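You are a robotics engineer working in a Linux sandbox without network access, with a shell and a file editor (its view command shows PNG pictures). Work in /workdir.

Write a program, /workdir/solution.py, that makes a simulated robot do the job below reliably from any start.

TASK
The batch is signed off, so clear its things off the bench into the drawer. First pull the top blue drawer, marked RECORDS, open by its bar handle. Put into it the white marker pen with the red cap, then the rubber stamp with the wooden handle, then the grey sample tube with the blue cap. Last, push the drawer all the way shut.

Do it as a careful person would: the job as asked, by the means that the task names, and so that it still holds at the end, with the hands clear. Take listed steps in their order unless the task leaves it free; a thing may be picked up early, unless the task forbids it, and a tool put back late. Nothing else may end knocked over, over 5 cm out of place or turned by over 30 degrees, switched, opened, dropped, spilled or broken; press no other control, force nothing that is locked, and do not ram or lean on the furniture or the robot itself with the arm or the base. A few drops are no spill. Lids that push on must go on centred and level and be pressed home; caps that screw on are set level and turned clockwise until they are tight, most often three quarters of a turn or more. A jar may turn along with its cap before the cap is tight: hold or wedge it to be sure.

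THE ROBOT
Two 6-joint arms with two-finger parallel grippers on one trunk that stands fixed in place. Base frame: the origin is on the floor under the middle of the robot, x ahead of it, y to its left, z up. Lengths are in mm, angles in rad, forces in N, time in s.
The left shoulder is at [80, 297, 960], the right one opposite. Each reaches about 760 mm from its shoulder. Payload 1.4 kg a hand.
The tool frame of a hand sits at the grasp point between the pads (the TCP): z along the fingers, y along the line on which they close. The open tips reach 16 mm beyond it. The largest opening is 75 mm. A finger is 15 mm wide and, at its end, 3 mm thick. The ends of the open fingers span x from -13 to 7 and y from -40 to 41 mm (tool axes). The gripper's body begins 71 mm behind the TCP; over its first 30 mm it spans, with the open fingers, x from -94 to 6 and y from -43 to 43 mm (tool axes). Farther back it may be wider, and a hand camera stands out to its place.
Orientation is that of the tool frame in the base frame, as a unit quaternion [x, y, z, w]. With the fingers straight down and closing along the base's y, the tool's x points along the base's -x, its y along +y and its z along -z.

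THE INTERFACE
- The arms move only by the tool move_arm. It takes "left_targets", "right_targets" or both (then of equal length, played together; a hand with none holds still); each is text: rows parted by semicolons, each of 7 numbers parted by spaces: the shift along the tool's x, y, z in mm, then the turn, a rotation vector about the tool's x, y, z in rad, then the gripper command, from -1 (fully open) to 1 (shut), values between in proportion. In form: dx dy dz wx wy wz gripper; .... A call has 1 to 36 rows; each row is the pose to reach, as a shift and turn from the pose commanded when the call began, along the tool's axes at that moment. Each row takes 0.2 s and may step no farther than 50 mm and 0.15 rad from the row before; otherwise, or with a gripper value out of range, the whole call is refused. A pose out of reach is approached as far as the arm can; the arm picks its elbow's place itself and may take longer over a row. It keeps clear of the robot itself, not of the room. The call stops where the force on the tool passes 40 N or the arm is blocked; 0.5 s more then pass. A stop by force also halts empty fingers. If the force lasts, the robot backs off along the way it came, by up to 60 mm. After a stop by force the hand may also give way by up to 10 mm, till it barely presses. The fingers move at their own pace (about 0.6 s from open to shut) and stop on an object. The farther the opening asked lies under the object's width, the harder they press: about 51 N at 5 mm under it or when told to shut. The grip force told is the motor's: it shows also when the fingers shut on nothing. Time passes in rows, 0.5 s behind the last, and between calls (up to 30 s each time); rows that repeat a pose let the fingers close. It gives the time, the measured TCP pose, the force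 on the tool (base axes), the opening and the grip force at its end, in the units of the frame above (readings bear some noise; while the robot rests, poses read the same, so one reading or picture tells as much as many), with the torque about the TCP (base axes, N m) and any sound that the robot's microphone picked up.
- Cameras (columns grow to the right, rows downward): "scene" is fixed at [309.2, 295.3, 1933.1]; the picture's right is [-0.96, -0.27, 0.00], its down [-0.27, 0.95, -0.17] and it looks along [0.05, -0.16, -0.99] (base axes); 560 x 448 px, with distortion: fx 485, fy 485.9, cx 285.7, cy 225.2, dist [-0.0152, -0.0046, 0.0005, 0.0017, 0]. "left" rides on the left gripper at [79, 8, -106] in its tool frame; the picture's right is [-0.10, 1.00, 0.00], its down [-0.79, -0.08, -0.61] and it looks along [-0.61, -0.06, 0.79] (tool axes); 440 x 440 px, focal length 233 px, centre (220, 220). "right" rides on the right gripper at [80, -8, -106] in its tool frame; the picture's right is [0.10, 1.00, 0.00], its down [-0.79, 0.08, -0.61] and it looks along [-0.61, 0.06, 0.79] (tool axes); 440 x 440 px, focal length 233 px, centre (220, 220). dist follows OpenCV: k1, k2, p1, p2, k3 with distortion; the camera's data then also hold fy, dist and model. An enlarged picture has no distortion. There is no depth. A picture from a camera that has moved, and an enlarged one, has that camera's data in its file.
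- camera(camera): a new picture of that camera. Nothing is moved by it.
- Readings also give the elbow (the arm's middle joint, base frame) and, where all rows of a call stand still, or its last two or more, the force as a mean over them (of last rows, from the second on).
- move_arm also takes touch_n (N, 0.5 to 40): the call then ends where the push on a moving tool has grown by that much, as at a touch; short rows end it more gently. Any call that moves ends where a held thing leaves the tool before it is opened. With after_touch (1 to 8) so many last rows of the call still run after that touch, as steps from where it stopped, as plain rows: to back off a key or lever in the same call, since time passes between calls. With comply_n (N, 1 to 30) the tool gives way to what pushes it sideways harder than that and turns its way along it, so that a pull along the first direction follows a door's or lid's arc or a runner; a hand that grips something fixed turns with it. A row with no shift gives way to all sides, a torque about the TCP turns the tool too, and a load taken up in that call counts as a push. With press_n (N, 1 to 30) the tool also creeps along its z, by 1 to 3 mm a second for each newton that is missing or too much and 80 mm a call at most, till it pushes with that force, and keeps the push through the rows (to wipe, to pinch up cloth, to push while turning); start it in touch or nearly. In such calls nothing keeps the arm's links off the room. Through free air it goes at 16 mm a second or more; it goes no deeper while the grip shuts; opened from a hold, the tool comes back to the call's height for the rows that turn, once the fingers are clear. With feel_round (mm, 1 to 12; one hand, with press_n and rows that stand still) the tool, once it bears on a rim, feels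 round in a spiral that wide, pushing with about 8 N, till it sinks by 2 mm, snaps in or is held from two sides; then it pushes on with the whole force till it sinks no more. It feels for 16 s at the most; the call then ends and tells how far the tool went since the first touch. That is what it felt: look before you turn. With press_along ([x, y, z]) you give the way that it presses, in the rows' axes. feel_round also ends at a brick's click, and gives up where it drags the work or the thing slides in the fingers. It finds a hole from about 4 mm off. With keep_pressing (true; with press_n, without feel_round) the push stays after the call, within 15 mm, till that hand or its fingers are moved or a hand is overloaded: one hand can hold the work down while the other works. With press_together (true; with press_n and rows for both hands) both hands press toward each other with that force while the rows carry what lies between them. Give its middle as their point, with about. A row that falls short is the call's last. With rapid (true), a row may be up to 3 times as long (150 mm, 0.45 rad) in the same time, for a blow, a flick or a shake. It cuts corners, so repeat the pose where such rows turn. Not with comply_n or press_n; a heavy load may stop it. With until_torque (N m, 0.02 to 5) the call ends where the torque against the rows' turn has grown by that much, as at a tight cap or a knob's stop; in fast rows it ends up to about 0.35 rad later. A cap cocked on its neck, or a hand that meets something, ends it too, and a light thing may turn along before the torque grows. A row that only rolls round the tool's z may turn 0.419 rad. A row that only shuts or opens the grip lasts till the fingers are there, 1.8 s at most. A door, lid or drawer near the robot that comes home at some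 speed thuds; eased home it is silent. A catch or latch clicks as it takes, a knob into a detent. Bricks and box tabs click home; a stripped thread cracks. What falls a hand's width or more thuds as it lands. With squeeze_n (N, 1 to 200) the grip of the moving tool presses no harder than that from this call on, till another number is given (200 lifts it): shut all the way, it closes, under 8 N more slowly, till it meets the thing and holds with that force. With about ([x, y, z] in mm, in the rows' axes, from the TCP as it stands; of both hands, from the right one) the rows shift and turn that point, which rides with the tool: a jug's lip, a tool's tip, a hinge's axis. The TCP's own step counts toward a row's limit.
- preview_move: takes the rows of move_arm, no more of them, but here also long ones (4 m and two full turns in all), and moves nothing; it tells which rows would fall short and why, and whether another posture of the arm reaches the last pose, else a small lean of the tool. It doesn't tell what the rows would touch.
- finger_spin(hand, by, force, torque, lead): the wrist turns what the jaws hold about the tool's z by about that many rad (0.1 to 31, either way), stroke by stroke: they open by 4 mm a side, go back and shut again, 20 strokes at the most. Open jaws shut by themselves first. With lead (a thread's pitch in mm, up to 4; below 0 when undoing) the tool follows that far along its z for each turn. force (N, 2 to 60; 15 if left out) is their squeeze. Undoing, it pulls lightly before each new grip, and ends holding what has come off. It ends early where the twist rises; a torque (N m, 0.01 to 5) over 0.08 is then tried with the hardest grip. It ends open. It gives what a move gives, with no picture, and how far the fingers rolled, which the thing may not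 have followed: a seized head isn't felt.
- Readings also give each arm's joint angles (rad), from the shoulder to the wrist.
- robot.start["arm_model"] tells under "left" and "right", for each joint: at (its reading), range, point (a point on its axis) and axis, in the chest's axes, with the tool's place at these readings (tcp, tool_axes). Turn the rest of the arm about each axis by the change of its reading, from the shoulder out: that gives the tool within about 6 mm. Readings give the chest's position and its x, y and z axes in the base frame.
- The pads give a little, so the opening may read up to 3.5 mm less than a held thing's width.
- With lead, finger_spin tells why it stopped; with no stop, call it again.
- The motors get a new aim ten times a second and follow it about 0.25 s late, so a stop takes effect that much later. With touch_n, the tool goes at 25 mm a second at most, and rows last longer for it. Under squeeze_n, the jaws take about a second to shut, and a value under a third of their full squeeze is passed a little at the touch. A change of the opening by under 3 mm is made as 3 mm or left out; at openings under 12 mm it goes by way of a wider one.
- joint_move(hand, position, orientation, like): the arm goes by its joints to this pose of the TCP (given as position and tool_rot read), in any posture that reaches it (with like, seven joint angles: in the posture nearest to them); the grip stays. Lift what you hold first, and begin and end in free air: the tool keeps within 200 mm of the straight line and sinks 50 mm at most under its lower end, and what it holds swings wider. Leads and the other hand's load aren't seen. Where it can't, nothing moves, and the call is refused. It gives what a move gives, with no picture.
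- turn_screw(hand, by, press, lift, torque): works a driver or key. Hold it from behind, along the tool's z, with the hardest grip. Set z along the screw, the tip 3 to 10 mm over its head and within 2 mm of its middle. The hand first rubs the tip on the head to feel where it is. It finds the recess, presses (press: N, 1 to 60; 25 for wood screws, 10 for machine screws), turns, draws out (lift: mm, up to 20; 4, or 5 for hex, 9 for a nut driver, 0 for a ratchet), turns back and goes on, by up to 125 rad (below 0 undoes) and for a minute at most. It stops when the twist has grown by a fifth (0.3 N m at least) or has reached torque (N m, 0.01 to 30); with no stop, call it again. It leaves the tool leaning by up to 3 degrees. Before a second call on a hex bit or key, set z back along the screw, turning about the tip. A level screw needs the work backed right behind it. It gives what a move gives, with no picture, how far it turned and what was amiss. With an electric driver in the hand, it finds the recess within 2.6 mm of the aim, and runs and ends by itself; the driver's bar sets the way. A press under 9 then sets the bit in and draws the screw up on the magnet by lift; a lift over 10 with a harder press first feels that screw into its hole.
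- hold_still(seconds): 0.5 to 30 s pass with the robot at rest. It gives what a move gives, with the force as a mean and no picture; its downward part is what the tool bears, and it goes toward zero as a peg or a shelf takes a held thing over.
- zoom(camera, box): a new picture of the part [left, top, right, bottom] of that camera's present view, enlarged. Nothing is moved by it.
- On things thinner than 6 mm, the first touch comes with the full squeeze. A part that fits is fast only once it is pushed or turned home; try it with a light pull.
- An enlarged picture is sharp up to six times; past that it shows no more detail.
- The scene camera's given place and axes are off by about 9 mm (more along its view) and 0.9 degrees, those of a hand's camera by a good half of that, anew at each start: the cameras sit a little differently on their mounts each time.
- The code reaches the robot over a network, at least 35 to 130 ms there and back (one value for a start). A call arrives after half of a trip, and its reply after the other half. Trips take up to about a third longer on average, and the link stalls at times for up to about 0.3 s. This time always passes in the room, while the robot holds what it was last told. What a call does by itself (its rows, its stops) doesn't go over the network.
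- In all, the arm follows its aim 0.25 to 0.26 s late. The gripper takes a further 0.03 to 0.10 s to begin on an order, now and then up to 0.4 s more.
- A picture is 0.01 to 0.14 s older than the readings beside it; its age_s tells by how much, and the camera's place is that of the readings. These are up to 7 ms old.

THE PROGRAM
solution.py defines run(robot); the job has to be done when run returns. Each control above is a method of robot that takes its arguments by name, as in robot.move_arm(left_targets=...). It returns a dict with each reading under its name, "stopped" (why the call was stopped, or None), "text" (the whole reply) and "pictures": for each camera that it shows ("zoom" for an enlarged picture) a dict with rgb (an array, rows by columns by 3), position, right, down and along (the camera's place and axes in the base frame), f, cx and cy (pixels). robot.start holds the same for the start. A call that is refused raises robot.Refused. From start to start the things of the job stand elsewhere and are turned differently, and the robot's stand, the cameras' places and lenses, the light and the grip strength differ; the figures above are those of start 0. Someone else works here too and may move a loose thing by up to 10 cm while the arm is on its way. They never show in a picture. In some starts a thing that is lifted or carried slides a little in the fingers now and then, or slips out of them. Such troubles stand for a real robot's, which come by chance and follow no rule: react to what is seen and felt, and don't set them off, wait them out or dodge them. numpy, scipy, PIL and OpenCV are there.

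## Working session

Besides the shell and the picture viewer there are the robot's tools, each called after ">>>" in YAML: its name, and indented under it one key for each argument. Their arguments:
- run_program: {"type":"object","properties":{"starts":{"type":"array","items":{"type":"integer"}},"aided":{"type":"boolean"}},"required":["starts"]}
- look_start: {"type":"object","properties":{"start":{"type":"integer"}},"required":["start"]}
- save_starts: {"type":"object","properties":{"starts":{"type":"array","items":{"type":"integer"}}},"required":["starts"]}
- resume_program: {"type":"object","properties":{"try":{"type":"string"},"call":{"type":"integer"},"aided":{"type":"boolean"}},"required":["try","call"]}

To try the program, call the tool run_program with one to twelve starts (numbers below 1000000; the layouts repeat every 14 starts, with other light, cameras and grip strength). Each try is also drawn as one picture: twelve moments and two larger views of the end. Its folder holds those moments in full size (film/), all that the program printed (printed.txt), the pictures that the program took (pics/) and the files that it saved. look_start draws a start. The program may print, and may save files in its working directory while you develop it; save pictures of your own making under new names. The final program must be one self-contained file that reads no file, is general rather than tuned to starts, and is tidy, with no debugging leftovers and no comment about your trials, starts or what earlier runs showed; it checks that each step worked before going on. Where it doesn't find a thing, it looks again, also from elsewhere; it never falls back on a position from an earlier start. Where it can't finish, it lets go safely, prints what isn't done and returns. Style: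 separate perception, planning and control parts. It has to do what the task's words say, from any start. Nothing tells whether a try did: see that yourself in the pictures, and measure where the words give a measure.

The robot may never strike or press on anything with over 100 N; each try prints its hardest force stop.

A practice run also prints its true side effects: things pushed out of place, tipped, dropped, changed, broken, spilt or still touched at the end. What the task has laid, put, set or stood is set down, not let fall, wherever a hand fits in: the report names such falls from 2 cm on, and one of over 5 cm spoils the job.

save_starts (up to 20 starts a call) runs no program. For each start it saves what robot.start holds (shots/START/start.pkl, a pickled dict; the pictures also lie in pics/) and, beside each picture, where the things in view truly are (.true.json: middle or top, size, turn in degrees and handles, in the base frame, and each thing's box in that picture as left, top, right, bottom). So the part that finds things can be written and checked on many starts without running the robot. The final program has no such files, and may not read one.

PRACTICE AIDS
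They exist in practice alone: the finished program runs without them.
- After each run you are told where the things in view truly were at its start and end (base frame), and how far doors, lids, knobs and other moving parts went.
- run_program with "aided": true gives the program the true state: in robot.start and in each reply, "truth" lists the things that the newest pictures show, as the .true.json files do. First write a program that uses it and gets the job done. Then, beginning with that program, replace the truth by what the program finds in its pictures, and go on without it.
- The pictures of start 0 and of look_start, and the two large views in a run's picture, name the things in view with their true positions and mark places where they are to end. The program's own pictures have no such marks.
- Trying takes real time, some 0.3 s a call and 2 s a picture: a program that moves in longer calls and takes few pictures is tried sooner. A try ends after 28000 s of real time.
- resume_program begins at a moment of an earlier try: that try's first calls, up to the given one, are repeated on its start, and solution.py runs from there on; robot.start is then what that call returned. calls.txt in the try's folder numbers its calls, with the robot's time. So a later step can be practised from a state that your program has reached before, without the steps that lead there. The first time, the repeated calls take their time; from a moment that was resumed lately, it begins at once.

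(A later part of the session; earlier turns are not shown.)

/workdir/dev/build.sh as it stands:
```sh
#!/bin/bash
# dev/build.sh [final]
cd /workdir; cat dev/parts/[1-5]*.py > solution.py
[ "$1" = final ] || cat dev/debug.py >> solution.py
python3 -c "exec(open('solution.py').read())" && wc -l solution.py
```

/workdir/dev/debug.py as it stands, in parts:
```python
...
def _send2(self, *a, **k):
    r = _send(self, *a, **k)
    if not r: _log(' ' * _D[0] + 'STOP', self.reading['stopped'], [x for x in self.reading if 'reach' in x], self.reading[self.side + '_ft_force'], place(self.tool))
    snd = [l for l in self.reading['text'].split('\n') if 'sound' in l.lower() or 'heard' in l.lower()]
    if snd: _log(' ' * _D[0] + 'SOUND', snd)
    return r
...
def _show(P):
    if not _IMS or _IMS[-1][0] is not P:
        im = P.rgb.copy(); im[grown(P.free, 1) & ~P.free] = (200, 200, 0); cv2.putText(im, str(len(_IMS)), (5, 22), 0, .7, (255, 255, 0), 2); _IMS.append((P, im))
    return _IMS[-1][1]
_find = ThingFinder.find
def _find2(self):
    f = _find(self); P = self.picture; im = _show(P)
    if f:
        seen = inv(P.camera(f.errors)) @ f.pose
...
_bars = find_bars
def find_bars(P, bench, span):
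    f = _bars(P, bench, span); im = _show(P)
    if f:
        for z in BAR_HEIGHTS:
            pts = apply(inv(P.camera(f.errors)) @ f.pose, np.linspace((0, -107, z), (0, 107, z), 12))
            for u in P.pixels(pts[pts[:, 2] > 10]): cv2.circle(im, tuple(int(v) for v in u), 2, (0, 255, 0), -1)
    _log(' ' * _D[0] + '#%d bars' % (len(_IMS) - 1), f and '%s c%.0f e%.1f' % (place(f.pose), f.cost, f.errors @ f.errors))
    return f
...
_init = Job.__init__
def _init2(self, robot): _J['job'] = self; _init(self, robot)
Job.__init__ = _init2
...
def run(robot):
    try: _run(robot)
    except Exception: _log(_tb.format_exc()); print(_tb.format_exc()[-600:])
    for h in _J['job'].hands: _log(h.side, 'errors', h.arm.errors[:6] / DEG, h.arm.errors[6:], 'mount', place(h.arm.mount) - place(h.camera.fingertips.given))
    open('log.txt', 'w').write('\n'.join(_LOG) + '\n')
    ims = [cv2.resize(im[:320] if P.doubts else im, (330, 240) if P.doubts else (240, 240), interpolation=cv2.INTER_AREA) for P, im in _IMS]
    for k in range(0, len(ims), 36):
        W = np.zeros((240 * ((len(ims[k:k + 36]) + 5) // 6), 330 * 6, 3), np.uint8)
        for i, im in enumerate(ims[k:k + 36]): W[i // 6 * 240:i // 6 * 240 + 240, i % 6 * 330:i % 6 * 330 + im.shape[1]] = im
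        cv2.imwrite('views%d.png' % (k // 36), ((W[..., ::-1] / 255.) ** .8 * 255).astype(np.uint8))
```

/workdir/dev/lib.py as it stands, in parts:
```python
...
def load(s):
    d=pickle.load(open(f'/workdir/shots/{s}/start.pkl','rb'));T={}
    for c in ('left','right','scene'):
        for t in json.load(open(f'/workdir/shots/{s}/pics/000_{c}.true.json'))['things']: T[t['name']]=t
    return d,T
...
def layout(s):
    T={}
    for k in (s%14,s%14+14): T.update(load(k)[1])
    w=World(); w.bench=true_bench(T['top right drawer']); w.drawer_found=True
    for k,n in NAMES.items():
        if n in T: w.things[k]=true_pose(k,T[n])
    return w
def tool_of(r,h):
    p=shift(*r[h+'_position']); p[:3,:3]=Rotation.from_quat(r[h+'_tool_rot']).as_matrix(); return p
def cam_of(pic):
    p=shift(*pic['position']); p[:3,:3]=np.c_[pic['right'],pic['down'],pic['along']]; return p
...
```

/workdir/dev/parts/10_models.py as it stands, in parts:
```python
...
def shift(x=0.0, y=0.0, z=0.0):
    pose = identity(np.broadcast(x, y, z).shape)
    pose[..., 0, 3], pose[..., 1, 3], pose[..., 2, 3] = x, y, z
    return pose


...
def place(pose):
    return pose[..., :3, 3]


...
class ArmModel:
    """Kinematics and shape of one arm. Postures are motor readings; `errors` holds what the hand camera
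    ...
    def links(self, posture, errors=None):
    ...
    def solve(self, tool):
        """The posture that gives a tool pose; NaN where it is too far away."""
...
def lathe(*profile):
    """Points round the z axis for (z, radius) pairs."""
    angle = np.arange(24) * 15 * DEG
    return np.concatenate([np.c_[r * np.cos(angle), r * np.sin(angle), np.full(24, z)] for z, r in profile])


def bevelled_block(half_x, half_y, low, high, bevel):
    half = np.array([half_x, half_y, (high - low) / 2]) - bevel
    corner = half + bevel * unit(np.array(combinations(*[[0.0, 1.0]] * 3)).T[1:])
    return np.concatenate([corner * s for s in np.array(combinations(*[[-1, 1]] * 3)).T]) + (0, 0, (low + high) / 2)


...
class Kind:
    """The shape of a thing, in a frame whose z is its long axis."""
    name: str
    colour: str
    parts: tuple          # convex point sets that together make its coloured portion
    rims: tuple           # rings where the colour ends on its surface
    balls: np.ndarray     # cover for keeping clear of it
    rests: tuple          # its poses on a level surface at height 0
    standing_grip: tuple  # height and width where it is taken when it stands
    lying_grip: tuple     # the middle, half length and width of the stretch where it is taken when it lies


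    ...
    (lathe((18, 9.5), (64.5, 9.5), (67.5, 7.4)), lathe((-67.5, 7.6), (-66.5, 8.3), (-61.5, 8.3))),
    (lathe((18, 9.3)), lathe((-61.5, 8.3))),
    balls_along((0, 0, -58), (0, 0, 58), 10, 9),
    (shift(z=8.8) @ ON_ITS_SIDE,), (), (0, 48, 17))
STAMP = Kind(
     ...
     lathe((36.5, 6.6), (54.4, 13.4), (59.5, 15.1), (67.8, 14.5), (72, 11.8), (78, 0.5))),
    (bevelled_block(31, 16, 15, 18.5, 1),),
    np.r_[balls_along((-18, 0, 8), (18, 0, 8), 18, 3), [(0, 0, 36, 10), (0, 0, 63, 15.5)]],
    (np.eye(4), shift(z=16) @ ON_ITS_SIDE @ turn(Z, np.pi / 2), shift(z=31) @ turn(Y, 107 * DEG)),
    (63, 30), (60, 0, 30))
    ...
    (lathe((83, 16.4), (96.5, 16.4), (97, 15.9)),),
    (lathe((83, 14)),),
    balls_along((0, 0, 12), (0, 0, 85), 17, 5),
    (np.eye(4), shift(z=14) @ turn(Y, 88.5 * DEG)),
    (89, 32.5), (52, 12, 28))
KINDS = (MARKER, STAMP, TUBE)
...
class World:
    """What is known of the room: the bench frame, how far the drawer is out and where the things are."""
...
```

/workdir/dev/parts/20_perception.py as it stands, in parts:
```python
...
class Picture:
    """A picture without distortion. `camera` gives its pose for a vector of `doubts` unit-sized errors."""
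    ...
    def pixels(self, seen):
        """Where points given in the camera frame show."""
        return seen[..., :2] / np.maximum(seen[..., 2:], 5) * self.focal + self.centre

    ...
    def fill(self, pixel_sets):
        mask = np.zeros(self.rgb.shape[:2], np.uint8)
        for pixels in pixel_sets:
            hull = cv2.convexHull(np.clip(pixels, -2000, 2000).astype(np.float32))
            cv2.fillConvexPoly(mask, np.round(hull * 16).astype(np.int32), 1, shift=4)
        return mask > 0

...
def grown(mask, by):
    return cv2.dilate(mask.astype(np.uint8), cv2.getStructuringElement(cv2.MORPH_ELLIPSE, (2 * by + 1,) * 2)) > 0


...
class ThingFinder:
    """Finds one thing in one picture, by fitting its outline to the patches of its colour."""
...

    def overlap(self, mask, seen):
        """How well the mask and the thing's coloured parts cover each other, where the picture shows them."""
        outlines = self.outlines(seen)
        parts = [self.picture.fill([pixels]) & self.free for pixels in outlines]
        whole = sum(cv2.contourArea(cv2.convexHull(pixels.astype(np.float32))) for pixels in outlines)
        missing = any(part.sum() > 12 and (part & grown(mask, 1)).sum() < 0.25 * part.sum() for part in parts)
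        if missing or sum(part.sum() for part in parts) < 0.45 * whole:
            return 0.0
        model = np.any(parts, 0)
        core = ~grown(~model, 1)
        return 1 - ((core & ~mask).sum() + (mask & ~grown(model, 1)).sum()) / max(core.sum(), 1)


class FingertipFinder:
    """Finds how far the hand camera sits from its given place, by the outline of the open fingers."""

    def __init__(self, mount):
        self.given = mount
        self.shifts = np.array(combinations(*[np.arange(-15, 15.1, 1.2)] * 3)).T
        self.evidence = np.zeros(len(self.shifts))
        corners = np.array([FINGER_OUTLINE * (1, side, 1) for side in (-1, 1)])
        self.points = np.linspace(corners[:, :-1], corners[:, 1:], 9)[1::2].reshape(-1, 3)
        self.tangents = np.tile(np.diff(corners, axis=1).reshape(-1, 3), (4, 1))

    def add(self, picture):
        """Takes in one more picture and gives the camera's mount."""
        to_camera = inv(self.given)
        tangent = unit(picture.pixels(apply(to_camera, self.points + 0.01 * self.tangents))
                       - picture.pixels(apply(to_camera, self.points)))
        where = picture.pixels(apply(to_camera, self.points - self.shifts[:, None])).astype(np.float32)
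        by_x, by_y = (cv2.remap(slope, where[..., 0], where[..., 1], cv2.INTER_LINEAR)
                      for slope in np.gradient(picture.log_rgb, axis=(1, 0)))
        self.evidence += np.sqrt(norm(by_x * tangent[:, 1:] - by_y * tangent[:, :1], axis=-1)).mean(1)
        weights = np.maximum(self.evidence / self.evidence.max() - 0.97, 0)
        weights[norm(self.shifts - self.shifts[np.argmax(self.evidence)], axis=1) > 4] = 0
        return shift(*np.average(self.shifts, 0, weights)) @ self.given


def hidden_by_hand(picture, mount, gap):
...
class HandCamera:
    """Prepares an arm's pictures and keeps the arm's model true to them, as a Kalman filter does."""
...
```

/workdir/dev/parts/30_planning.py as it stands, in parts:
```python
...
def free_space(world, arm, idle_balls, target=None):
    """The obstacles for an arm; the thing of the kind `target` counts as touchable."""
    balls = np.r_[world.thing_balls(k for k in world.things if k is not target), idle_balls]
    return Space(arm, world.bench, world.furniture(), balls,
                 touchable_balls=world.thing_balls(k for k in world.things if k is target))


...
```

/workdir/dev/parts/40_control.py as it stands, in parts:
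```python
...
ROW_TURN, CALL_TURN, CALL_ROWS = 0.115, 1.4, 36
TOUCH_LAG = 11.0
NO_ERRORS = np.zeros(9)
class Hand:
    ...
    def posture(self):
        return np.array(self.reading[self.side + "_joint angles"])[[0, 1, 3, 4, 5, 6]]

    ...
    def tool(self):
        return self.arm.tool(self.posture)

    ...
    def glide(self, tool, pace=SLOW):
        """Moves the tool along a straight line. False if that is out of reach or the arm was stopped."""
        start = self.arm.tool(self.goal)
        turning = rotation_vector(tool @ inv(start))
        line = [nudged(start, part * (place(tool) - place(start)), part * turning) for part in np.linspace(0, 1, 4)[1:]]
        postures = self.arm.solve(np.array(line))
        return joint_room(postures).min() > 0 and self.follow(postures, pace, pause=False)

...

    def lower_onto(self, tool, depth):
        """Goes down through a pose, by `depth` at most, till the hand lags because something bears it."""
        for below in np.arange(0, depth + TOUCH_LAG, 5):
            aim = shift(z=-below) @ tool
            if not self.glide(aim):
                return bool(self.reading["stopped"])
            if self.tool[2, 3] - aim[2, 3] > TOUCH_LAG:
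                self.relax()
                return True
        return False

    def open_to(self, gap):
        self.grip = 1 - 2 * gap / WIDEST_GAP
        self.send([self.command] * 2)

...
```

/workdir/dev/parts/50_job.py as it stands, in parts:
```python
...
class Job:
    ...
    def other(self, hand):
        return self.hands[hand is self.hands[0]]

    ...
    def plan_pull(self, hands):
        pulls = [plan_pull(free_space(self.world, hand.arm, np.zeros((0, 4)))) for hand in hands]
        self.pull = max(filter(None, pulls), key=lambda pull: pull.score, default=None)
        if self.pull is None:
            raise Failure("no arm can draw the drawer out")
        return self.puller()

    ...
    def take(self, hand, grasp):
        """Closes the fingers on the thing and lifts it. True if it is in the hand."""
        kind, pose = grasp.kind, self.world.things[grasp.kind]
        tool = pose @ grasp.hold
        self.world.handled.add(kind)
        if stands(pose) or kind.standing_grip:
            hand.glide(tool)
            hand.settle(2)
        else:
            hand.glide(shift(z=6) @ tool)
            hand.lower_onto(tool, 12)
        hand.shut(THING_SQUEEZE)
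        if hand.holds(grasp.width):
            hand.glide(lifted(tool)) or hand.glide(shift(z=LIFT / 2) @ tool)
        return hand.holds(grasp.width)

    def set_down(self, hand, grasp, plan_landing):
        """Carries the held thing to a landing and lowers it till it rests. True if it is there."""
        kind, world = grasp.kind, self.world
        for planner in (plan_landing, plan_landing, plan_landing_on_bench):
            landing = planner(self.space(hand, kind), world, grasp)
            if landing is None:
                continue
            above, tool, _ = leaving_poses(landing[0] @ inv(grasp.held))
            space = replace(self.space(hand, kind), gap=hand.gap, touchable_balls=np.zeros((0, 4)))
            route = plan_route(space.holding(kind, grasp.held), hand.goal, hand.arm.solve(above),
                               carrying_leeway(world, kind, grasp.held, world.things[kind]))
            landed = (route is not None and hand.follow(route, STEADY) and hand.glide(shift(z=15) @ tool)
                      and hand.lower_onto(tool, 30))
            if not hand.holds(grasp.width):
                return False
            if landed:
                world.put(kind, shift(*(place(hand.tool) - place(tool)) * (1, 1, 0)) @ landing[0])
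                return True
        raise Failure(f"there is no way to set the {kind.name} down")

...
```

```bash
cd /workdir && python3 - <<'E'
p='dev/debug.py'; s=open(p).read()
s=s.replace('''_find = ThingFinder.find
def _find2(self):
    f = _find(self); P = self.picture; im = _show(P)
''','''def _snap(P, **more):
    _show(P); w = _J['job'].world; c = getattr(P.camera, '__self__', None)
    cam = dict(pose=P.pose) if c is None else dict(side=c.arm.side, posture=c.posture.copy(), errors=c.arm.errors.copy(), root=c.root.copy(), mount=c.arm.mount.copy(), given=c.fingertips.given,
                                                 gap=next(h.gap for h in _J['job'].hands if h.arm is c.arm))
    _REC.append(dict(n=len(_IMS) - 1, focal=P.focal, centre=P.centre, cam=cam, bench=w.bench, opening=w.opening, found=w.drawer_found, handled=[k.name for k in w.handled],
                     things={k.name: v for k, v in w.things.items()}, anchors={k.name: v for k, v in w.anchors.items()}, **more))
_find = ThingFinder.find
def _find2(self):
    f = _find(self); P = self.picture; im = _show(P); _snap(P, what=self.kind.name, result=f and f.pose)
''')
s=s.replace('''    f = _bars(P, bench, span); im = _show(P)
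''','''    f = _bars(P, bench, span); im = _show(P); _snap(P, what='bars', frame=bench, span=span, result=f and f.pose)
''')
s=s.replace('''[x for x in self.reading if 'reach' in x], self.reading[self.side + '_ft_force'], place(self.tool))''','''[(x, self.reading[x]) for x in self.reading if 'reach' in x], self.reading[self.side + '_ft_force'], place(self.tool), 'q', self.posture.round(2).tolist(), self.reading[self.side + '_joint angles'][2], 'to', a[0][-1].round(2).tolist())''')
s=s.replace('''    open('log.txt', 'w')''','''    _pk.dump((_REC, [cv2.imencode('.png', P.rgb)[1] for P, _ in _IMS]), open('rec.pkl', 'wb'))
    open('log.txt', 'w')''')
s=s.replace("def _init2(self, robot): _J['job'] = self;","def _init2(self, robot): _J['job'] = self;")
open(p,'w').write(s)
E
cat >> dev/lib.py <<'E'
BYNAME={k.name:k for k in KINDS}
def replay(run):
    """yields (record, picture, world)"""
    R,I=pickle.load(open(run+'/rec.pkl','rb'))
    for r in R:
        rgb=cv2.imdecode(I[r['n']],1); c=r['cam']
        if 'pose' in c: P=Picture(rgb,r['focal'],r['centre'],lambda e,p=c['pose']:p)
        else:
            arm=ArmModel(c['side'],c['given']); hc=HandCamera(arm); arm.mount=c['mount']; arm.errors=c['errors']; hc.root=c['root']; hc.posture=c['posture']
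            P=Picture(rgb,r['focal'],r['centre'],hc.pose,9); P=replace(P,covered=hidden_by_hand(P,arm.mount,c['gap']))
        w=World(); w.bench=r['bench']; w.opening=r['opening']; w.drawer_found=r['found']; w.handled={BYNAME[n] for n in r['handled']}
        w.things={BYNAME[n]:v for n,v in r['things'].items()}; w.anchors={BYNAME[n]:v for n,v in r['anchors'].items()}
        yield r,P,w
E
dev/build.sh; cat > /tmp/a.py <<'E'
exec(open('/workdir/dev/lib.py').read())
d,_=load(13); w=layout(13)
A=ArmModel('right',inv(tool_of(d,'right'))@cam_of(d['pictures']['right']))
p=plan_pull(free_space(w,A,np.zeros((0,4))))
Q=A.solve(w.bench@p.tools)
for o,q,t in zip(p.openings,Q,w.bench@p.tools): print(o,q,place(t).round(), place(A.links(q)[2]).round(), place(A.links(q)[1]).round())
E
python3 /tmp/a.py
```

```text
1763 solution.py
0.0 [ 0.95  1.46  1.08 -0.64  1.73 -1.52] [517. 219. 742.] [334.  82. 820.] [224. -70. 989.]
20.0 [ 0.91  1.32  1.28 -0.58  1.54 -1.52] [503. 205. 741.] [339.  58. 848.] [ 229.  -83. 1026.]
40.0 [ 0.87  1.21  1.38 -0.46  1.36 -1.53] [489. 192. 741.] [349.  39. 874.] [ 233.  -96. 1052.]
60.0 [ 0.82  1.14  1.42 -0.31  1.18 -1.55] [474. 178. 740.] [363.  25. 896.] [ 238. -110. 1069.]
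80.0 [ 0.82  1.09  1.55 -0.38  1.18 -1.55] [460. 164. 740.] [349.  10. 896.] [ 233. -114. 1082.]
100.0 [ 0.82  1.04  1.67 -0.45  1.18 -1.54] [446. 150. 740.] [335.  -4. 896.] [ 228. -119. 1094.]
120.0 [ 0.82  0.99  1.79 -0.52  1.18 -1.54] [432. 135. 740.] [321. -18. 896.] [ 224. -123. 1104.]
140.0 [ 0.83  0.95  1.89 -0.59  1.18 -1.54] [418. 121. 740.] [307. -32. 896.] [ 219. -127. 1113.]
160.0 [ 0.83  0.92  1.99 -0.65  1.19 -1.54] [404. 107. 740.] [292. -46. 896.] [ 215. -131. 1121.]
180.0 [ 0.83  0.88  2.09 -0.72  1.19 -1.54] [390.  93. 740.] [278. -61. 896.] [ 211. -135. 1128.]
200.0 [ 0.83  0.85  2.18 -0.78  1.19 -1.54] [375.  79. 740.] [264. -75. 896.] [ 207. -138. 1134.]
220.0 [ 0.77  0.79  2.18 -0.57  1.   -1.58] [361.  65. 739.] [282. -85. 914.] [ 209. -155. 1145.]
240.0 [ 0.77  0.76  2.27 -0.63  1.   -1.58] [347.  51. 739.] [268. -99. 914.] [ 205. -159. 1151.]
260.0 [ 0.77  0.73  2.36 -0.69  1.   -1.59] [333.  37. 739.] [ 254. -113.  914.] [ 202. -163. 1156.]
280.0 [ 0.77  0.66  2.36 -0.5   1.   -1.59] [318.  22. 739.] [ 255. -112.  932.] [ 191. -173. 1168.]
300.0 [ 0.77  0.63  2.45 -0.55  1.   -1.59] [304.   8. 739.] [ 241. -126.  932.] [ 187. -178. 1173.]
320.0 [ 0.77  0.57  2.43 -0.36  1.   -1.59] [290.  -6. 739.] [ 244. -123.  948.] [ 177. -187. 1182.]
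340.0 [ 0.76  0.54  2.52 -0.41  1.   -1.59] [276. -20. 739.] [ 230. -137.  948.] [ 172. -193. 1187.]
```

```bash
cd /workdir && python3 - <<'E'
p='dev/parts/10_models.py'; s=open(p).read()
s=s.replace('''    rims: tuple           # rings where the colour ends on its surface
''','''    rims: tuple           # rings where the colour ends on its surface
    plain: tuple          # convex point sets of other colours, which may hide the coloured ones
''')
s=s.replace('''    (lathe((18, 9.3)), lathe((-61.5, 8.3))),
''','''    (lathe((18, 9.3)), lathe((-61.5, 8.3))),
    (lathe((-61.5, 8.5), (18, 8.5)),),
''')
s=s.replace('''    (bevelled_block(31, 16, 15, 18.5, 1),),
''','''    (bevelled_block(31, 16, 15, 18.5, 1),),
    tuple(shift(y=y)[:3, 3] + bevelled_block(25, 0.5, 5, 16, 0.5) for y in (-16, 16)),
''')
s=s.replace('''    (lathe((83, 14)),),
''','''    (lathe((83, 14)),),
    (lathe((0, 14), (83, 14)),),
''')
open(p,'w').write(s)
p='dev/parts/20_perception.py'; s=open(p).read()
i=s.index('    def overlap(self'); j=s.index('class FingertipFinder')
s=s[:i]+'''    def overlap(self, mask, seen):
        """How well the mask and the thing's coloured parts cover each other, where the picture shows them."""
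        picture, model, shown, whole = self.picture, False, False, 0.0
        plain = [apply(seen, part) for part in self.kind.plain]
        for part in (apply(seen, part) for part in self.kind.parts):
            area = picture.fill([picture.pixels(part)]) & self.free
            nearer = [other for other in plain if norm(other.mean(0)) < norm(part.mean(0))]
            bare = area & ~picture.fill(map(picture.pixels, nearer))
            if bare.sum() > 12 and (bare & grown(mask, 1)).sum() < 0.25 * bare.sum():
                return 0.0
            model, shown = model | area, shown | bare
            whole += area.sum() - 0.45 * cv2.contourArea(cv2.convexHull(picture.pixels(part).astype(np.float32)))
        core = ~grown(~shown, 1)
        wrong = (core & ~mask).sum() + (mask & ~grown(model, 1)).sum()
        return 1 - wrong / max((~grown(~model, 1)).sum(), 1) if whole > 0 else 0.0


'''+s[j:]
open(p,'w').write(s)
p='dev/parts/40_control.py'; s=open(p).read()
i=s.index('    def lower_onto('); j=s.index('    def open_to(')
s=s[:i]+'''    def lower_onto(self, tool, depth):
        """Sinks in small steps to `depth` under a pose at most, till the hand falls behind as something bears it.
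        Then it takes the pressure off. True if it touched."""
        free_lag = place(self.tool) - place(self.arm.tool(self.goal))
        for below in np.arange(tool[2, 3] - self.arm.tool(self.goal)[2, 3], depth + TOUCH_LAG, 4)[1:]:
            aim = shift(z=-below) @ tool
            if not self.glide(aim):
                return False
            lag = place(self.tool) - place(aim)
            if norm(lag - free_lag) > TOUCH_LAG and lag[2] > TOUCH_LAG / 2:
                return self.glide(shift(z=lag[2]) @ aim)
        return False

'''+s[j:]
s=s.replace("TOUCH_LAG = 11.0","TOUCH_LAG = 9.0")
open(p,'w').write(s)
p='dev/parts/50_job.py'; s=open(p).read()
s=s.replace("hand.glide(shift(z=15) @ tool)\n","hand.glide(shift(z=12) @ tool)\n")
s=s.replace("hand.glide(shift(z=6) @ tool)","hand.glide(shift(z=8) @ tool)")
open(p,'w').write(s)
E
dev/build.sh
```

```text
1773 solution.py
```

>>> run_program:
  starts: [27,23,24,25,17,21]

```text
start 27: the program ran to its end; ended at 251 s after 163 calls; force stops 0; side effects: none; picture: runs/015_start27/film.png
truly, at the start (base frame, mm): top right drawer middle [620.0, 400.0, 702.0], slid to 0.0 (shut 0.0, open 400.0); marker pen middle [205.0, 769.0, 859.0], turned 158.0 degrees; rubber stamp middle [378.0, 390.0, 889.0], turned 91.0 degrees; short tool tube middle [353.0, 555.0, 897.0], turned 9.0 degrees; tube cap middle [353.0, 555.0, 940.0], turned 9.0 degrees; start key middle [652.0, 305.0, 1050.0], slid to -0.0 (shut 0.0, open 4.0); main switch middle [657.0, 296.0, 950.0], turned to 90.0 degrees (shut 0.0, open 90.0); pulse key middle [474.0, 722.0, 909.0], slid to -0.0 (shut 0.0, open 4.0); stop key middle [698.0, 259.0, 1050.0], slid to -0.0 (shut 0.0, open 4.0)
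truly, at the end (base frame, mm): top right drawer middle [407.0, 188.0, 702.0], slid to 300.1 (shut 0.0, open 400.0); marker pen middle [407.0, 174.0, 686.0], turned 134.0 degrees; top right drawer top [435.0, 216.0, 677.0], turned -45.0 degrees; rubber stamp middle [478.0, 76.0, 716.0], turned 44.0 degrees; short tool tube middle [305.0, 187.0, 724.0], turned -87.0 degrees; tube cap middle [305.0, 187.0, 767.0], turned -87.0 degrees
truly, parts that move: top right drawer slides from 0 (shut) to 400 (open) mm: 0 at the start, 0 to 314.6 on the way, 300.1 at the end; start key slides from 0 (shut) to 4 (open) mm: -0 at the start, -0 to -0 on the way, -0 at the end; main switch turns from 0 (shut) to 90 (open) degrees: 90 at the start, 90 to 90 on the way, 90 at the end; pulse key slides from 0 (shut) to 4 (open) mm: -0 at the start, -0 to -0 on the way, -0 at the end; stop key slides from 0 (shut) to 4 (open) mm: -0 at the start, -0 to -0 on the way, -0 at the end; reference key slides from 0 (shut) to 4 (open) mm: -0 at the start, -0 to -0 on the way, -0 at the end; park key slides from 0 (shut) to 4 (open) mm: -0 at the start, -0 to -0 on the way, -0 at the end; time dial turns from 0 (shut) to 120 (open) degrees: 0 at the start, 0 to 0 on the way, 0 at the end
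Stopped, as the drawer does not go all the way in. Not done: shut the drawer.

start 23: the program ran to its end; ended at 101 s after 71 calls; force stops 0; side effects: none; picture: runs/015_start23/film.png
truly, at the start (base frame, mm): top right drawer middle [771.0, -5.0, 702.0], slid to 0.0 (shut 0.0, open 400.0); marker pen middle [626.0, 497.0, 859.0], turned -106.0 degrees; rubber stamp middle [754.0, 189.0, 889.0], turned 177.0 degrees; short tool tube middle [646.0, 373.0, 897.0], turned 157.0 degrees; clamp switch middle [723.0, -285.0, 950.0], turned to 0.0 degrees (shut 0.0, open 60.0); time dial middle [723.0, -195.0, 950.0], turned to 0.0 degrees (shut 0.0, open 120.0); park key middle [726.0, -290.0, 1050.0], slid to -0.0 (shut 0.0, open 4.0); reference key middle [726.0, -225.0, 1050.0], slid to -0.0 (shut 0.0, open 4.0); main switch middle [724.0, -105.0, 950.0], turned to 90.0 degrees (shut 0.0, open 90.0); tube cap middle [646.0, 373.0, 940.0], turned 157.0 degrees; emergency stop middle [703.0, -330.0, 1130.0], slid to -0.0 (shut 0.0, open 8.0); stop key middle [726.0, -160.0, 1050.0], slid to -0.0 (shut 0.0, open 4.0); start key middle [726.0, -95.0, 1050.0], slid to -0.0 (shut 0.0, open 4.0)
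truly, at the end (base frame, mm): top right drawer middle [554.0, -5.0, 702.0], slid to 217.6 (shut 0.0, open 400.0); marker pen middle [626.0, 497.0, 859.0], turned -106.0 degrees; top right drawer top [592.0, -5.0, 677.0], turned -90.0 degrees; rubber stamp middle [754.0, 189.0, 889.0], turned 177.0 degrees; short tool tube middle [646.0, 373.0, 897.0], turned 157.0 degrees; reference key middle [726.0, -225.0, 1050.0], slid to -0.0 (shut 0.0, open 4.0); stop key middle [726.0, -160.0, 1050.0], slid to -0.0 (shut 0.0, open 4.0); time dial middle [723.0, -195.0, 950.0], turned to 0.0 degrees (shut 0.0, open 120.0); park key middle [726.0, -290.0, 1050.0], slid to -0.0 (shut 0.0, open 4.0); clamp switch middle [723.0, -285.0, 950.0], turned to 0.0 degrees (shut 0.0, open 60.0); emergency stop middle [703.0, -330.0, 1130.0], slid to -0.0 (shut 0.0, open 8.0); start key middle [726.0, -95.0, 1050.0], slid to -0.0 (shut 0.0, open 4.0); main switch middle [724.0, -105.0, 950.0], turned to 90.0 degrees (shut 0.0, open 90.0)
truly, parts that move: top right drawer slides from 0 (shut) to 400 (open) mm: 0 at the start, 0 to 217.6 on the way, 217.6 at the end; clamp switch turns from 0 (shut) to 60 (open) degrees: 0 at the start, 0 to 0 on the way, 0 at the end; time dial turns from 0 (shut) to 120 (open) degrees: 0 at the start, 0 to 0 on the way, 0 at the end; park key slides from 0 (shut) to 4 (open) mm: -0 at the start, -0 to -0 on the way, -0 at the end; reference key slides from 0 (shut) to 4 (open) mm: -0 at the start, -0 to -0 on the way, -0 at the end; main switch turns from 0 (shut) to 90 (open) degrees: 90 at the start, 90 to 90 on the way, 90 at the end; emergency stop slides from 0 (shut) to 8 (open) mm: -0 at the start, -0 to -0 on the way, -0 at the end; stop key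 slides from 0 (shut) to 4 (open) mm: -0 at the start, -0 to -0 on the way, -0 at the end
Stopped, as the marker pen is nowhere to be seen. Not done: put the marker pen into the drawer; put the rubber stamp into the drawer; put the sample tube into the drawer; shut the drawer.

start 24: the program ran to its end; ended at 271 s after 176 calls; force stops 0; side effects: none; picture: runs/015_start24/film.png
truly, at the start (base frame, mm): top right drawer middle [832.0, 471.0, 702.0], slid to 0.0 (shut 0.0, open 400.0); marker pen middle [431.0, 806.0, 859.0], turned 173.0 degrees; rubber stamp middle [489.0, 596.0, 889.0], turned 124.0 degrees; short tool tube middle [376.0, 730.0, 897.0], turned -150.0 degrees; tube cap middle [376.0, 730.0, 940.0], turned -150.0 degrees
truly, at the end (base frame, mm): top right drawer middle [832.0, 471.0, 702.0], slid to -0.0 (shut 0.0, open 400.0); rubber stamp middle [766.0, 538.0, 716.0], turned 30.0 degrees; short tool tube middle [706.0, 605.0, 724.0], turned -78.0 degrees
truly, parts that move: top right drawer slides from 0 (shut) to 400 (open) mm: 0 at the start, 0 to 329 on the way, -0 at the end; main switch turns from 0 (shut) to 90 (open) degrees: 90 at the start, 90 to 90 on the way, 90 at the end; time dial turns from 0 (shut) to 120 (open) degrees: 0 at the start, 0 to 0 on the way, 0 at the end; start key slides from 0 (shut) to 4 (open) mm: -0 at the start, -0 to -0 on the way, -0 at the end; stop key slides from 0 (shut) to 4 (open) mm: -0 at the start, -0 to -0 on the way, -0 at the end; second right drawer slides from 0 (shut) to 400 (open) mm: 0 at the start, 0 to 0 on the way, 0 at the end; clamp switch turns from 0 (shut) to 60 (open) degrees: 0 at the start, 0 to 0 on the way, 0 at the end;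 reference key slides from 0 (shut) to 4 (open) mm: -0 at the start, -0 to -0 on the way, -0 at the end
The marker pen, the rubber stamp and the sample tube are in the drawer, and it is shut.

start 25: the program ran to its end; ended at 211 s after 142 calls; force stops 0; side effects: none; picture: runs/015_start25/film.png
truly, at the start (base frame, mm): top right drawer middle [832.0, 471.0, 702.0], slid to 0.0 (shut 0.0, open 400.0); marker pen middle [416.0, 834.0, 859.0], turned -52.0 degrees; rubber stamp middle [655.0, 621.0, 889.0], turned 17.0 degrees; short tool tube middle [602.0, 542.0, 897.0], turned -67.0 degrees; tube cap middle [602.0, 542.0, 940.0], turned -67.0 degrees
truly, at the end (base frame, mm): top right drawer middle [600.0, 240.0, 702.0], slid to 327.5 (shut 0.0, open 400.0); marker pen middle [692.0, 159.0, 686.0], turned 147.0 degrees; top right drawer top [628.0, 267.0, 677.0], turned -45.0 degrees; rubber stamp middle [632.0, 260.0, 716.0], turned -62.0 degrees; short tool tube middle [632.0, 499.0, 865.0], turned -138.0 degrees; tube cap middle [658.0, 464.0, 866.0], turned -138.0 degrees; main switch middle [869.0, 367.0, 950.0], turned to 90.0 degrees (shut 0.0, open 90.0); time dial middle [932.0, 303.0, 950.0], turned to 0.0 degrees (shut 0.0, open 120.0); start key middle [864.0, 376.0, 1050.0], slid to -0.0 (shut 0.0, open 4.0)
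truly, parts that move: top right drawer slides from 0 (shut) to 400 (open) mm: 0 at the start, 0 to 328.2 on the way, 327.5 at the end; start key slides from 0 (shut) to 4 (open) mm: -0 at the start, -0 to -0 on the way, -0 at the end; main switch turns from 0 (shut) to 90 (open) degrees: 90 at the start, 90 to 90 on the way, 90 at the end; stop key slides from 0 (shut) to 4 (open) mm: -0 at the start, -0 to -0 on the way, -0 at the end; time dial turns from 0 (shut) to 120 (open) degrees: 0 at the start, 0 to 0 on the way, 0 at the end; reference key slides from 0 (shut) to 4 (open) mm: -0 at the start, -0 to -0 on the way, -0 at the end; clamp switch turns from 0 (shut) to 60 (open) degrees: 0 at the start, 0 to 0 on the way, 0 at the end; second right drawer slides from 0 (shut) to 400 (open) mm: 0 at the start, 0 to 0 on the way, 0 at the end
Stopped, as there is no way to set the rubber stamp down. Not done: put the rubber stamp into the drawer; put the sample tube into the drawer; shut the drawer.

start 17: the program ran to its end; ended at 236 s after 152 calls; force stops 0; side effects: none; picture: runs/015_start17/film.png
truly, at the start (base frame, mm): top right drawer middle [832.0, 188.0, 702.0], slid to 0.0 (shut 0.0, open 400.0); marker pen middle [381.0, 421.0, 859.0], turned -171.0 degrees; rubber stamp middle [524.0, 392.0, 889.0], turned 30.0 degrees; short tool tube middle [525.0, 322.0, 897.0], turned 136.0 degrees; tube cap middle [525.0, 322.0, 940.0], turned 136.0 degrees
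truly, at the end (base frame, mm): top right drawer middle [832.0, 188.0, 702.0], slid to -0.0 (shut 0.0, open 400.0); marker pen middle [765.0, 237.0, 687.0], turned 163.0 degrees; rubber stamp middle [645.0, 260.0, 716.0], turned -77.0 degrees; short tool tube middle [725.0, 327.0, 724.0], turned 168.0 degrees
truly, parts that move: top right drawer slides from 0 (shut) to 400 (open) mm: 0 at the start, 0 to 329.6 on the way, -0 at the end; main switch turns from 0 (shut) to 90 (open) degrees: 90 at the start, 90 to 90 on the way, 90 at the end; time dial turns from 0 (shut) to 120 (open) degrees: 0 at the start, 0 to 0 on the way, 0 at the end; second right drawer slides from 0 (shut) to 400 (open) mm: 0 at the start, 0 to 0 on the way, 0 at the end; start key slides from 0 (shut) to 4 (open) mm: -0 at the start, -0 to -0 on the way, -0 at the end; stop key slides from 0 (shut) to 4 (open) mm: -0 at the start, -0 to -0 on the way, -0 at the end; clamp switch turns from 0 (shut) to 60 (open) degrees: 0 at the start, 0 to 0 on the way, 0 at the end; third right drawer slides from 0 (shut) to 400 (open) mm: 0 at the start, 0 to 0 on the way, 0 at the end
The marker pen, the rubber stamp and the sample tube are in the drawer, and it is shut.

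start 21: the program ran to its end; ended at 247 s after 155 calls; force stops 0; side effects: none; picture: runs/015_start21/film.png
truly, at the start (base frame, mm): top right drawer middle [620.0, 330.0, 702.0], slid to 0.0 (shut 0.0, open 400.0); marker pen middle [226.0, 644.0, 859.0], turned 70.0 degrees; rubber stamp middle [470.0, 499.0, 889.0], turned -52.0 degrees; short tool tube middle [269.0, 555.0, 897.0], turned -107.0 degrees; tube cap middle [269.0, 555.0, 940.0], turned -107.0 degrees; pulse key middle [474.0, 651.0, 909.0], slid to -0.0 (shut 0.0, open 4.0); start key middle [652.0, 234.0, 1050.0], slid to -0.0 (shut 0.0, open 4.0); main switch middle [657.0, 226.0, 950.0], turned to 90.0 degrees (shut 0.0, open 90.0)
truly, at the end (base frame, mm): top right drawer middle [620.0, 330.0, 702.0], slid to -0.0 (shut 0.0, open 400.0); marker pen middle [622.0, 252.0, 686.0], turned -44.0 degrees; rubber stamp middle [539.0, 348.0, 716.0], turned -150.0 degrees; short tool tube middle [502.0, 444.0, 724.0], turned -154.0 degrees; start key middle [652.0, 234.0, 1050.0], slid to -0.0 (shut 0.0, open 4.0); main switch middle [657.0, 226.0, 950.0], turned to 90.0 degrees (shut 0.0, open 90.0); stop key middle [698.0, 188.0, 1050.0], slid to -0.0 (shut 0.0, open 4.0)
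truly, parts that move: top right drawer slides from 0 (shut) to 400 (open) mm: 0 at the start, 0 to 263.9 on the way, -0 at the end; pulse key slides from 0 (shut) to 4 (open) mm: -0 at the start, -0 to -0 on the way, -0 at the end; start key slides from 0 (shut) to 4 (open) mm: -0 at the start, -0 to -0 on the way, -0 at the end; main switch turns from 0 (shut) to 90 (open) degrees: 90 at the start, 90 to 90 on the way, 90 at the end; stop key slides from 0 (shut) to 4 (open) mm: -0 at the start, -0 to -0 on the way, -0 at the end; time dial turns from 0 (shut) to 120 (open) degrees: 0 at the start, 0 to 0 on the way, 0 at the end; reference key slides from 0 (shut) to 4 (open) mm: -0 at the start, -0 to -0 on the way, -0 at the end; clamp switch turns from 0 (shut) to 60 (open) degrees: 0 at the start, 0 to 0 on the way, 0 at the end
The marker pen, the rubber stamp and the sample tube are in the drawer, and it is shut.
```

```bash
cd /workdir; grep -nE 'STOP|park\(left|go\(left' runs/015_start27/log.txt | cut -c1-330 | sed -n '2,3p;12,30p'; echo; sed -n '32,200p' runs/015_start25/log.txt | grep -v 'glide\|settle' | cut -c1-150 | tail -n 62
```

```text
11: park(left)->None  [0.1s]
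12:  go(left,arr)->True [ 195.   68. 1103.] lag[-0.3  1.8  2.6] gap75.0 t12 [0.0s]
158:  STOP None [('right hand out of reach, approached as far as the arm can', 'row 2 (row 2: the arm would meet the other arm; short by 4.0 mm and 0.035 rad)')] [-2.9, -5.3, 9.1] [297.1  -8.7 738.8] q [0.76, 0.6, 2.5, -0.59, 1.0, -1.58] 0.0 to [0.77, 0.77, 2.3, -0.73, 1.0, -1.57]
170:  STOP None [('right hand out of reach, approached as far as the arm can', 'row 2 (row 2: the arm would meet the other arm; short by 11.0 mm and 0.052 rad)')] [-2.5, -3.8, 7.3] [297.9  -7.  737.7] q [0.76, 0.6, 2.48, -0.56, 1.0, -1.58] 0.0 to [0.77, 0.78, 2.28, -0.72, 1.0, -1.57]
182:  STOP None [('right hand out of reach, approached as far as the arm can', 'row 1 (row 1: the arm would meet the other arm; short by 7.0 mm and 0.017 rad)')] [-5.2, -7.3, 10.2] [303.2  -3.2 743.2] q [0.76, 0.6, 2.49, -0.6, 1.01, -1.58] 0.0 to [0.77, 0.78, 2.27, -0.71, 1.0, -1.57]

  choose_move(left,marker pen)->(G(marker pen s-0.4 gap75 tilt37),plan_landing_in_drawer)  [0.5s]
  line_up(left,G(marker pen s-0.4 gap75 tilt37))->True  [0.6s]
   go(left,arr)->True [438. 737. 903.] lag[-2.  -2.8 -1.9] gap75.1 t79 [0.0s]
   look(left,marker pen)->True  [0.3s]
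    #18 marker pen [431. 822. 859.] h-61 c2 e1.3 jump[ 6.6 -0.7  2.4]
   look(left,marker pen)->True  [0.3s]
    #19 marker pen [433. 820. 859.] h-61 c2 e0.4 jump[1.9 1.2 2. ]
  take(left,G(marker pen s-0.4 gap75 tilt37))->True  [0.0s]
   lower_onto([452. 766. 869.],12)->True lag[1.6 0.7 2. ] gap75.1 t92 [0.0s]
   shut(25)->None lag[-0.3 -0.5 -1.6] gap19.4 t96 [0.0s]
  set_down(left,G(marker pen s-0.4 gap75 tilt37),plan_landing_in_drawer)->True  [0.7s]
   lower_onto([620. 164. 696.],30)->True lag[ 4.5 -2.5  2.1] gap19.0 t120 [0.0s]
  look(left,marker pen)->True  [0.3s]
   #20 marker pen [676. 127. 686.] h146 c9 e2.5 jump[ 6.5 -1.2 -5.1]
stow(rubber stamp)->EXC  [9.5s]
 look_from_above(<generator object Job.stow.<lo)->None  [0.2s]
  #21 rubber stamp [653. 595. 875.] h-158 c12 e0.0
  #22 sample tube [599. 519. 898.] h16 c1 e0.0
 move_once(rubber stamp)->None  [3.8s]
  park(right)->None  [0.0s]
  confirm(left,rubber stamp)->True  [0.5s]
   look_over(left,arr,rubber stamp,arr)->True  [0.5s]
    go(left,arr)->True [ 583.  486. 1042.] lag[0.5 2.4 9.9] gap74.8 t132 [0.1s]
    look(left,rubber stamp)->True  [0.4s]
     #23 sample tube [599. 519. 898.] h13 c1 e0.3 jump[-3.   2.2  2.5]
     #23 rubber stamp [652. 594. 875.] h-165 c3 e0.7 jump[-1.1 -0.6  2.6]
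  choose_move(left,rubber stamp)->(G(rubber stamp s3.3 gap75 tilt56),plan_landing_in_drawer)  [0.5s]
  line_up(left,G(rubber stamp s3.3 gap75 tilt56))->False  [0.4s]
   go(left,arr)->True [615. 576. 933.] lag[-0.8 -1.3 -1.9] gap74.8 t137 [0.1s]
   look(left,rubber stamp)->False  [0.4s]
    #24 sample tube [595. 517. 838.] h-53 c20 e25.6 jump[49.5 29.2 35. ]
  choose_move(left,rubber stamp)->(G(rubber stamp s4.9 gap75 tilt56),plan_landing_in_drawer)  [0.8s]
  line_up(left,G(rubber stamp s4.9 gap75 tilt56))->False  [0.3s]
   go(left,arr)->True [613. 590. 936.] lag[ 0.3 -0.8  0.7] gap74.8 t145 [0.1s]
   look(left,rubber stamp)->False  [0.2s]
  choose_move(left,rubber stamp)->(G(rubber stamp s4.9 gap75 tilt56),plan_landing_in_drawer)  [0.7s]
  line_up(left,G(rubber stamp s4.9 gap75 tilt56))->False  [0.4s]
   go(left,arr)->True [612. 590. 936.] lag[-0.5 -0.9  0.5] gap74.8 t150 [0.0s]
   look(left,rubber stamp)->False  [0.4s]
 look_from_above(<generator object Job.stow.<lo)->None  [0.2s]
 move_once(rubber stamp)->EXC  [5.3s]
  park(right)->None  [0.0s]
  confirm(left,rubber stamp)->True  [0.5s]
   look_over(left,arr,rubber stamp,arr)->True  [0.5s]
    go(left,arr)->True [ 553.  553. 1012.] lag[-0.1  0.1 -0.7] gap74.8 t156 [0.0s]
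    look(left,rubber stamp)->True  [0.4s]
     #28 rubber stamp [654. 596. 875.] h-162 c9 e11.3 jump[-39.   -3.5 -32.6]
  choose_move(left,rubber stamp)->(G(rubber stamp s4.9 gap75 tilt56),plan_landing_in_drawer)  [0.8s]
  line_up(left,G(rubber stamp s4.9 gap75 tilt56))->True  [0.6s]
   go(left,arr)->True [614. 593. 935.] lag[-0.5  0.2 -0.7] gap74.8 t160 [0.0s]
   look(left,rubber stamp)->True  [0.3s]
    #29 rubber stamp [654. 597. 875.] h-166 c6 e2.9 jump[ -7.6   0.7 -10.2]
   look(left,rubber stamp)->True  [0.2s]
    #30 rubber stamp [654. 596. 875.] h-165 c4 e0.6 jump[-1.7 -0.1 -2.2]
  take(left,G(rubber stamp s4.9 gap75 tilt56))->True  [0.0s]
   shut(25)->None lag[ -7.5  -2.8 -35.7] gap29.2 t171 [0.0s]
  set_down(left,G(rubber stamp s4.9 gap75 tilt56),plan_landing_in_drawer)->EXC  [3.2s]
   lower_onto([596. 246. 737.],30)->False lag[2.7 2.5 1.7] gap29.2 t199 [0.1s]
let_go()->None  [0.0s]
 lower_onto([599. 248. 703.],300)->True lag[2.1 1.1 0.3] gap29.2 t205 [0.0s]
left errors [ 1.5 -0.4  2.1 -4.2  0.2  2.2] [-16.7  -9.6   5.4] mount [1.8 0.6 6.6]
right errors [0. 0. 0. 0. 0. 0.] [0. 0. 0.] mount [0. 0. 0.]
```

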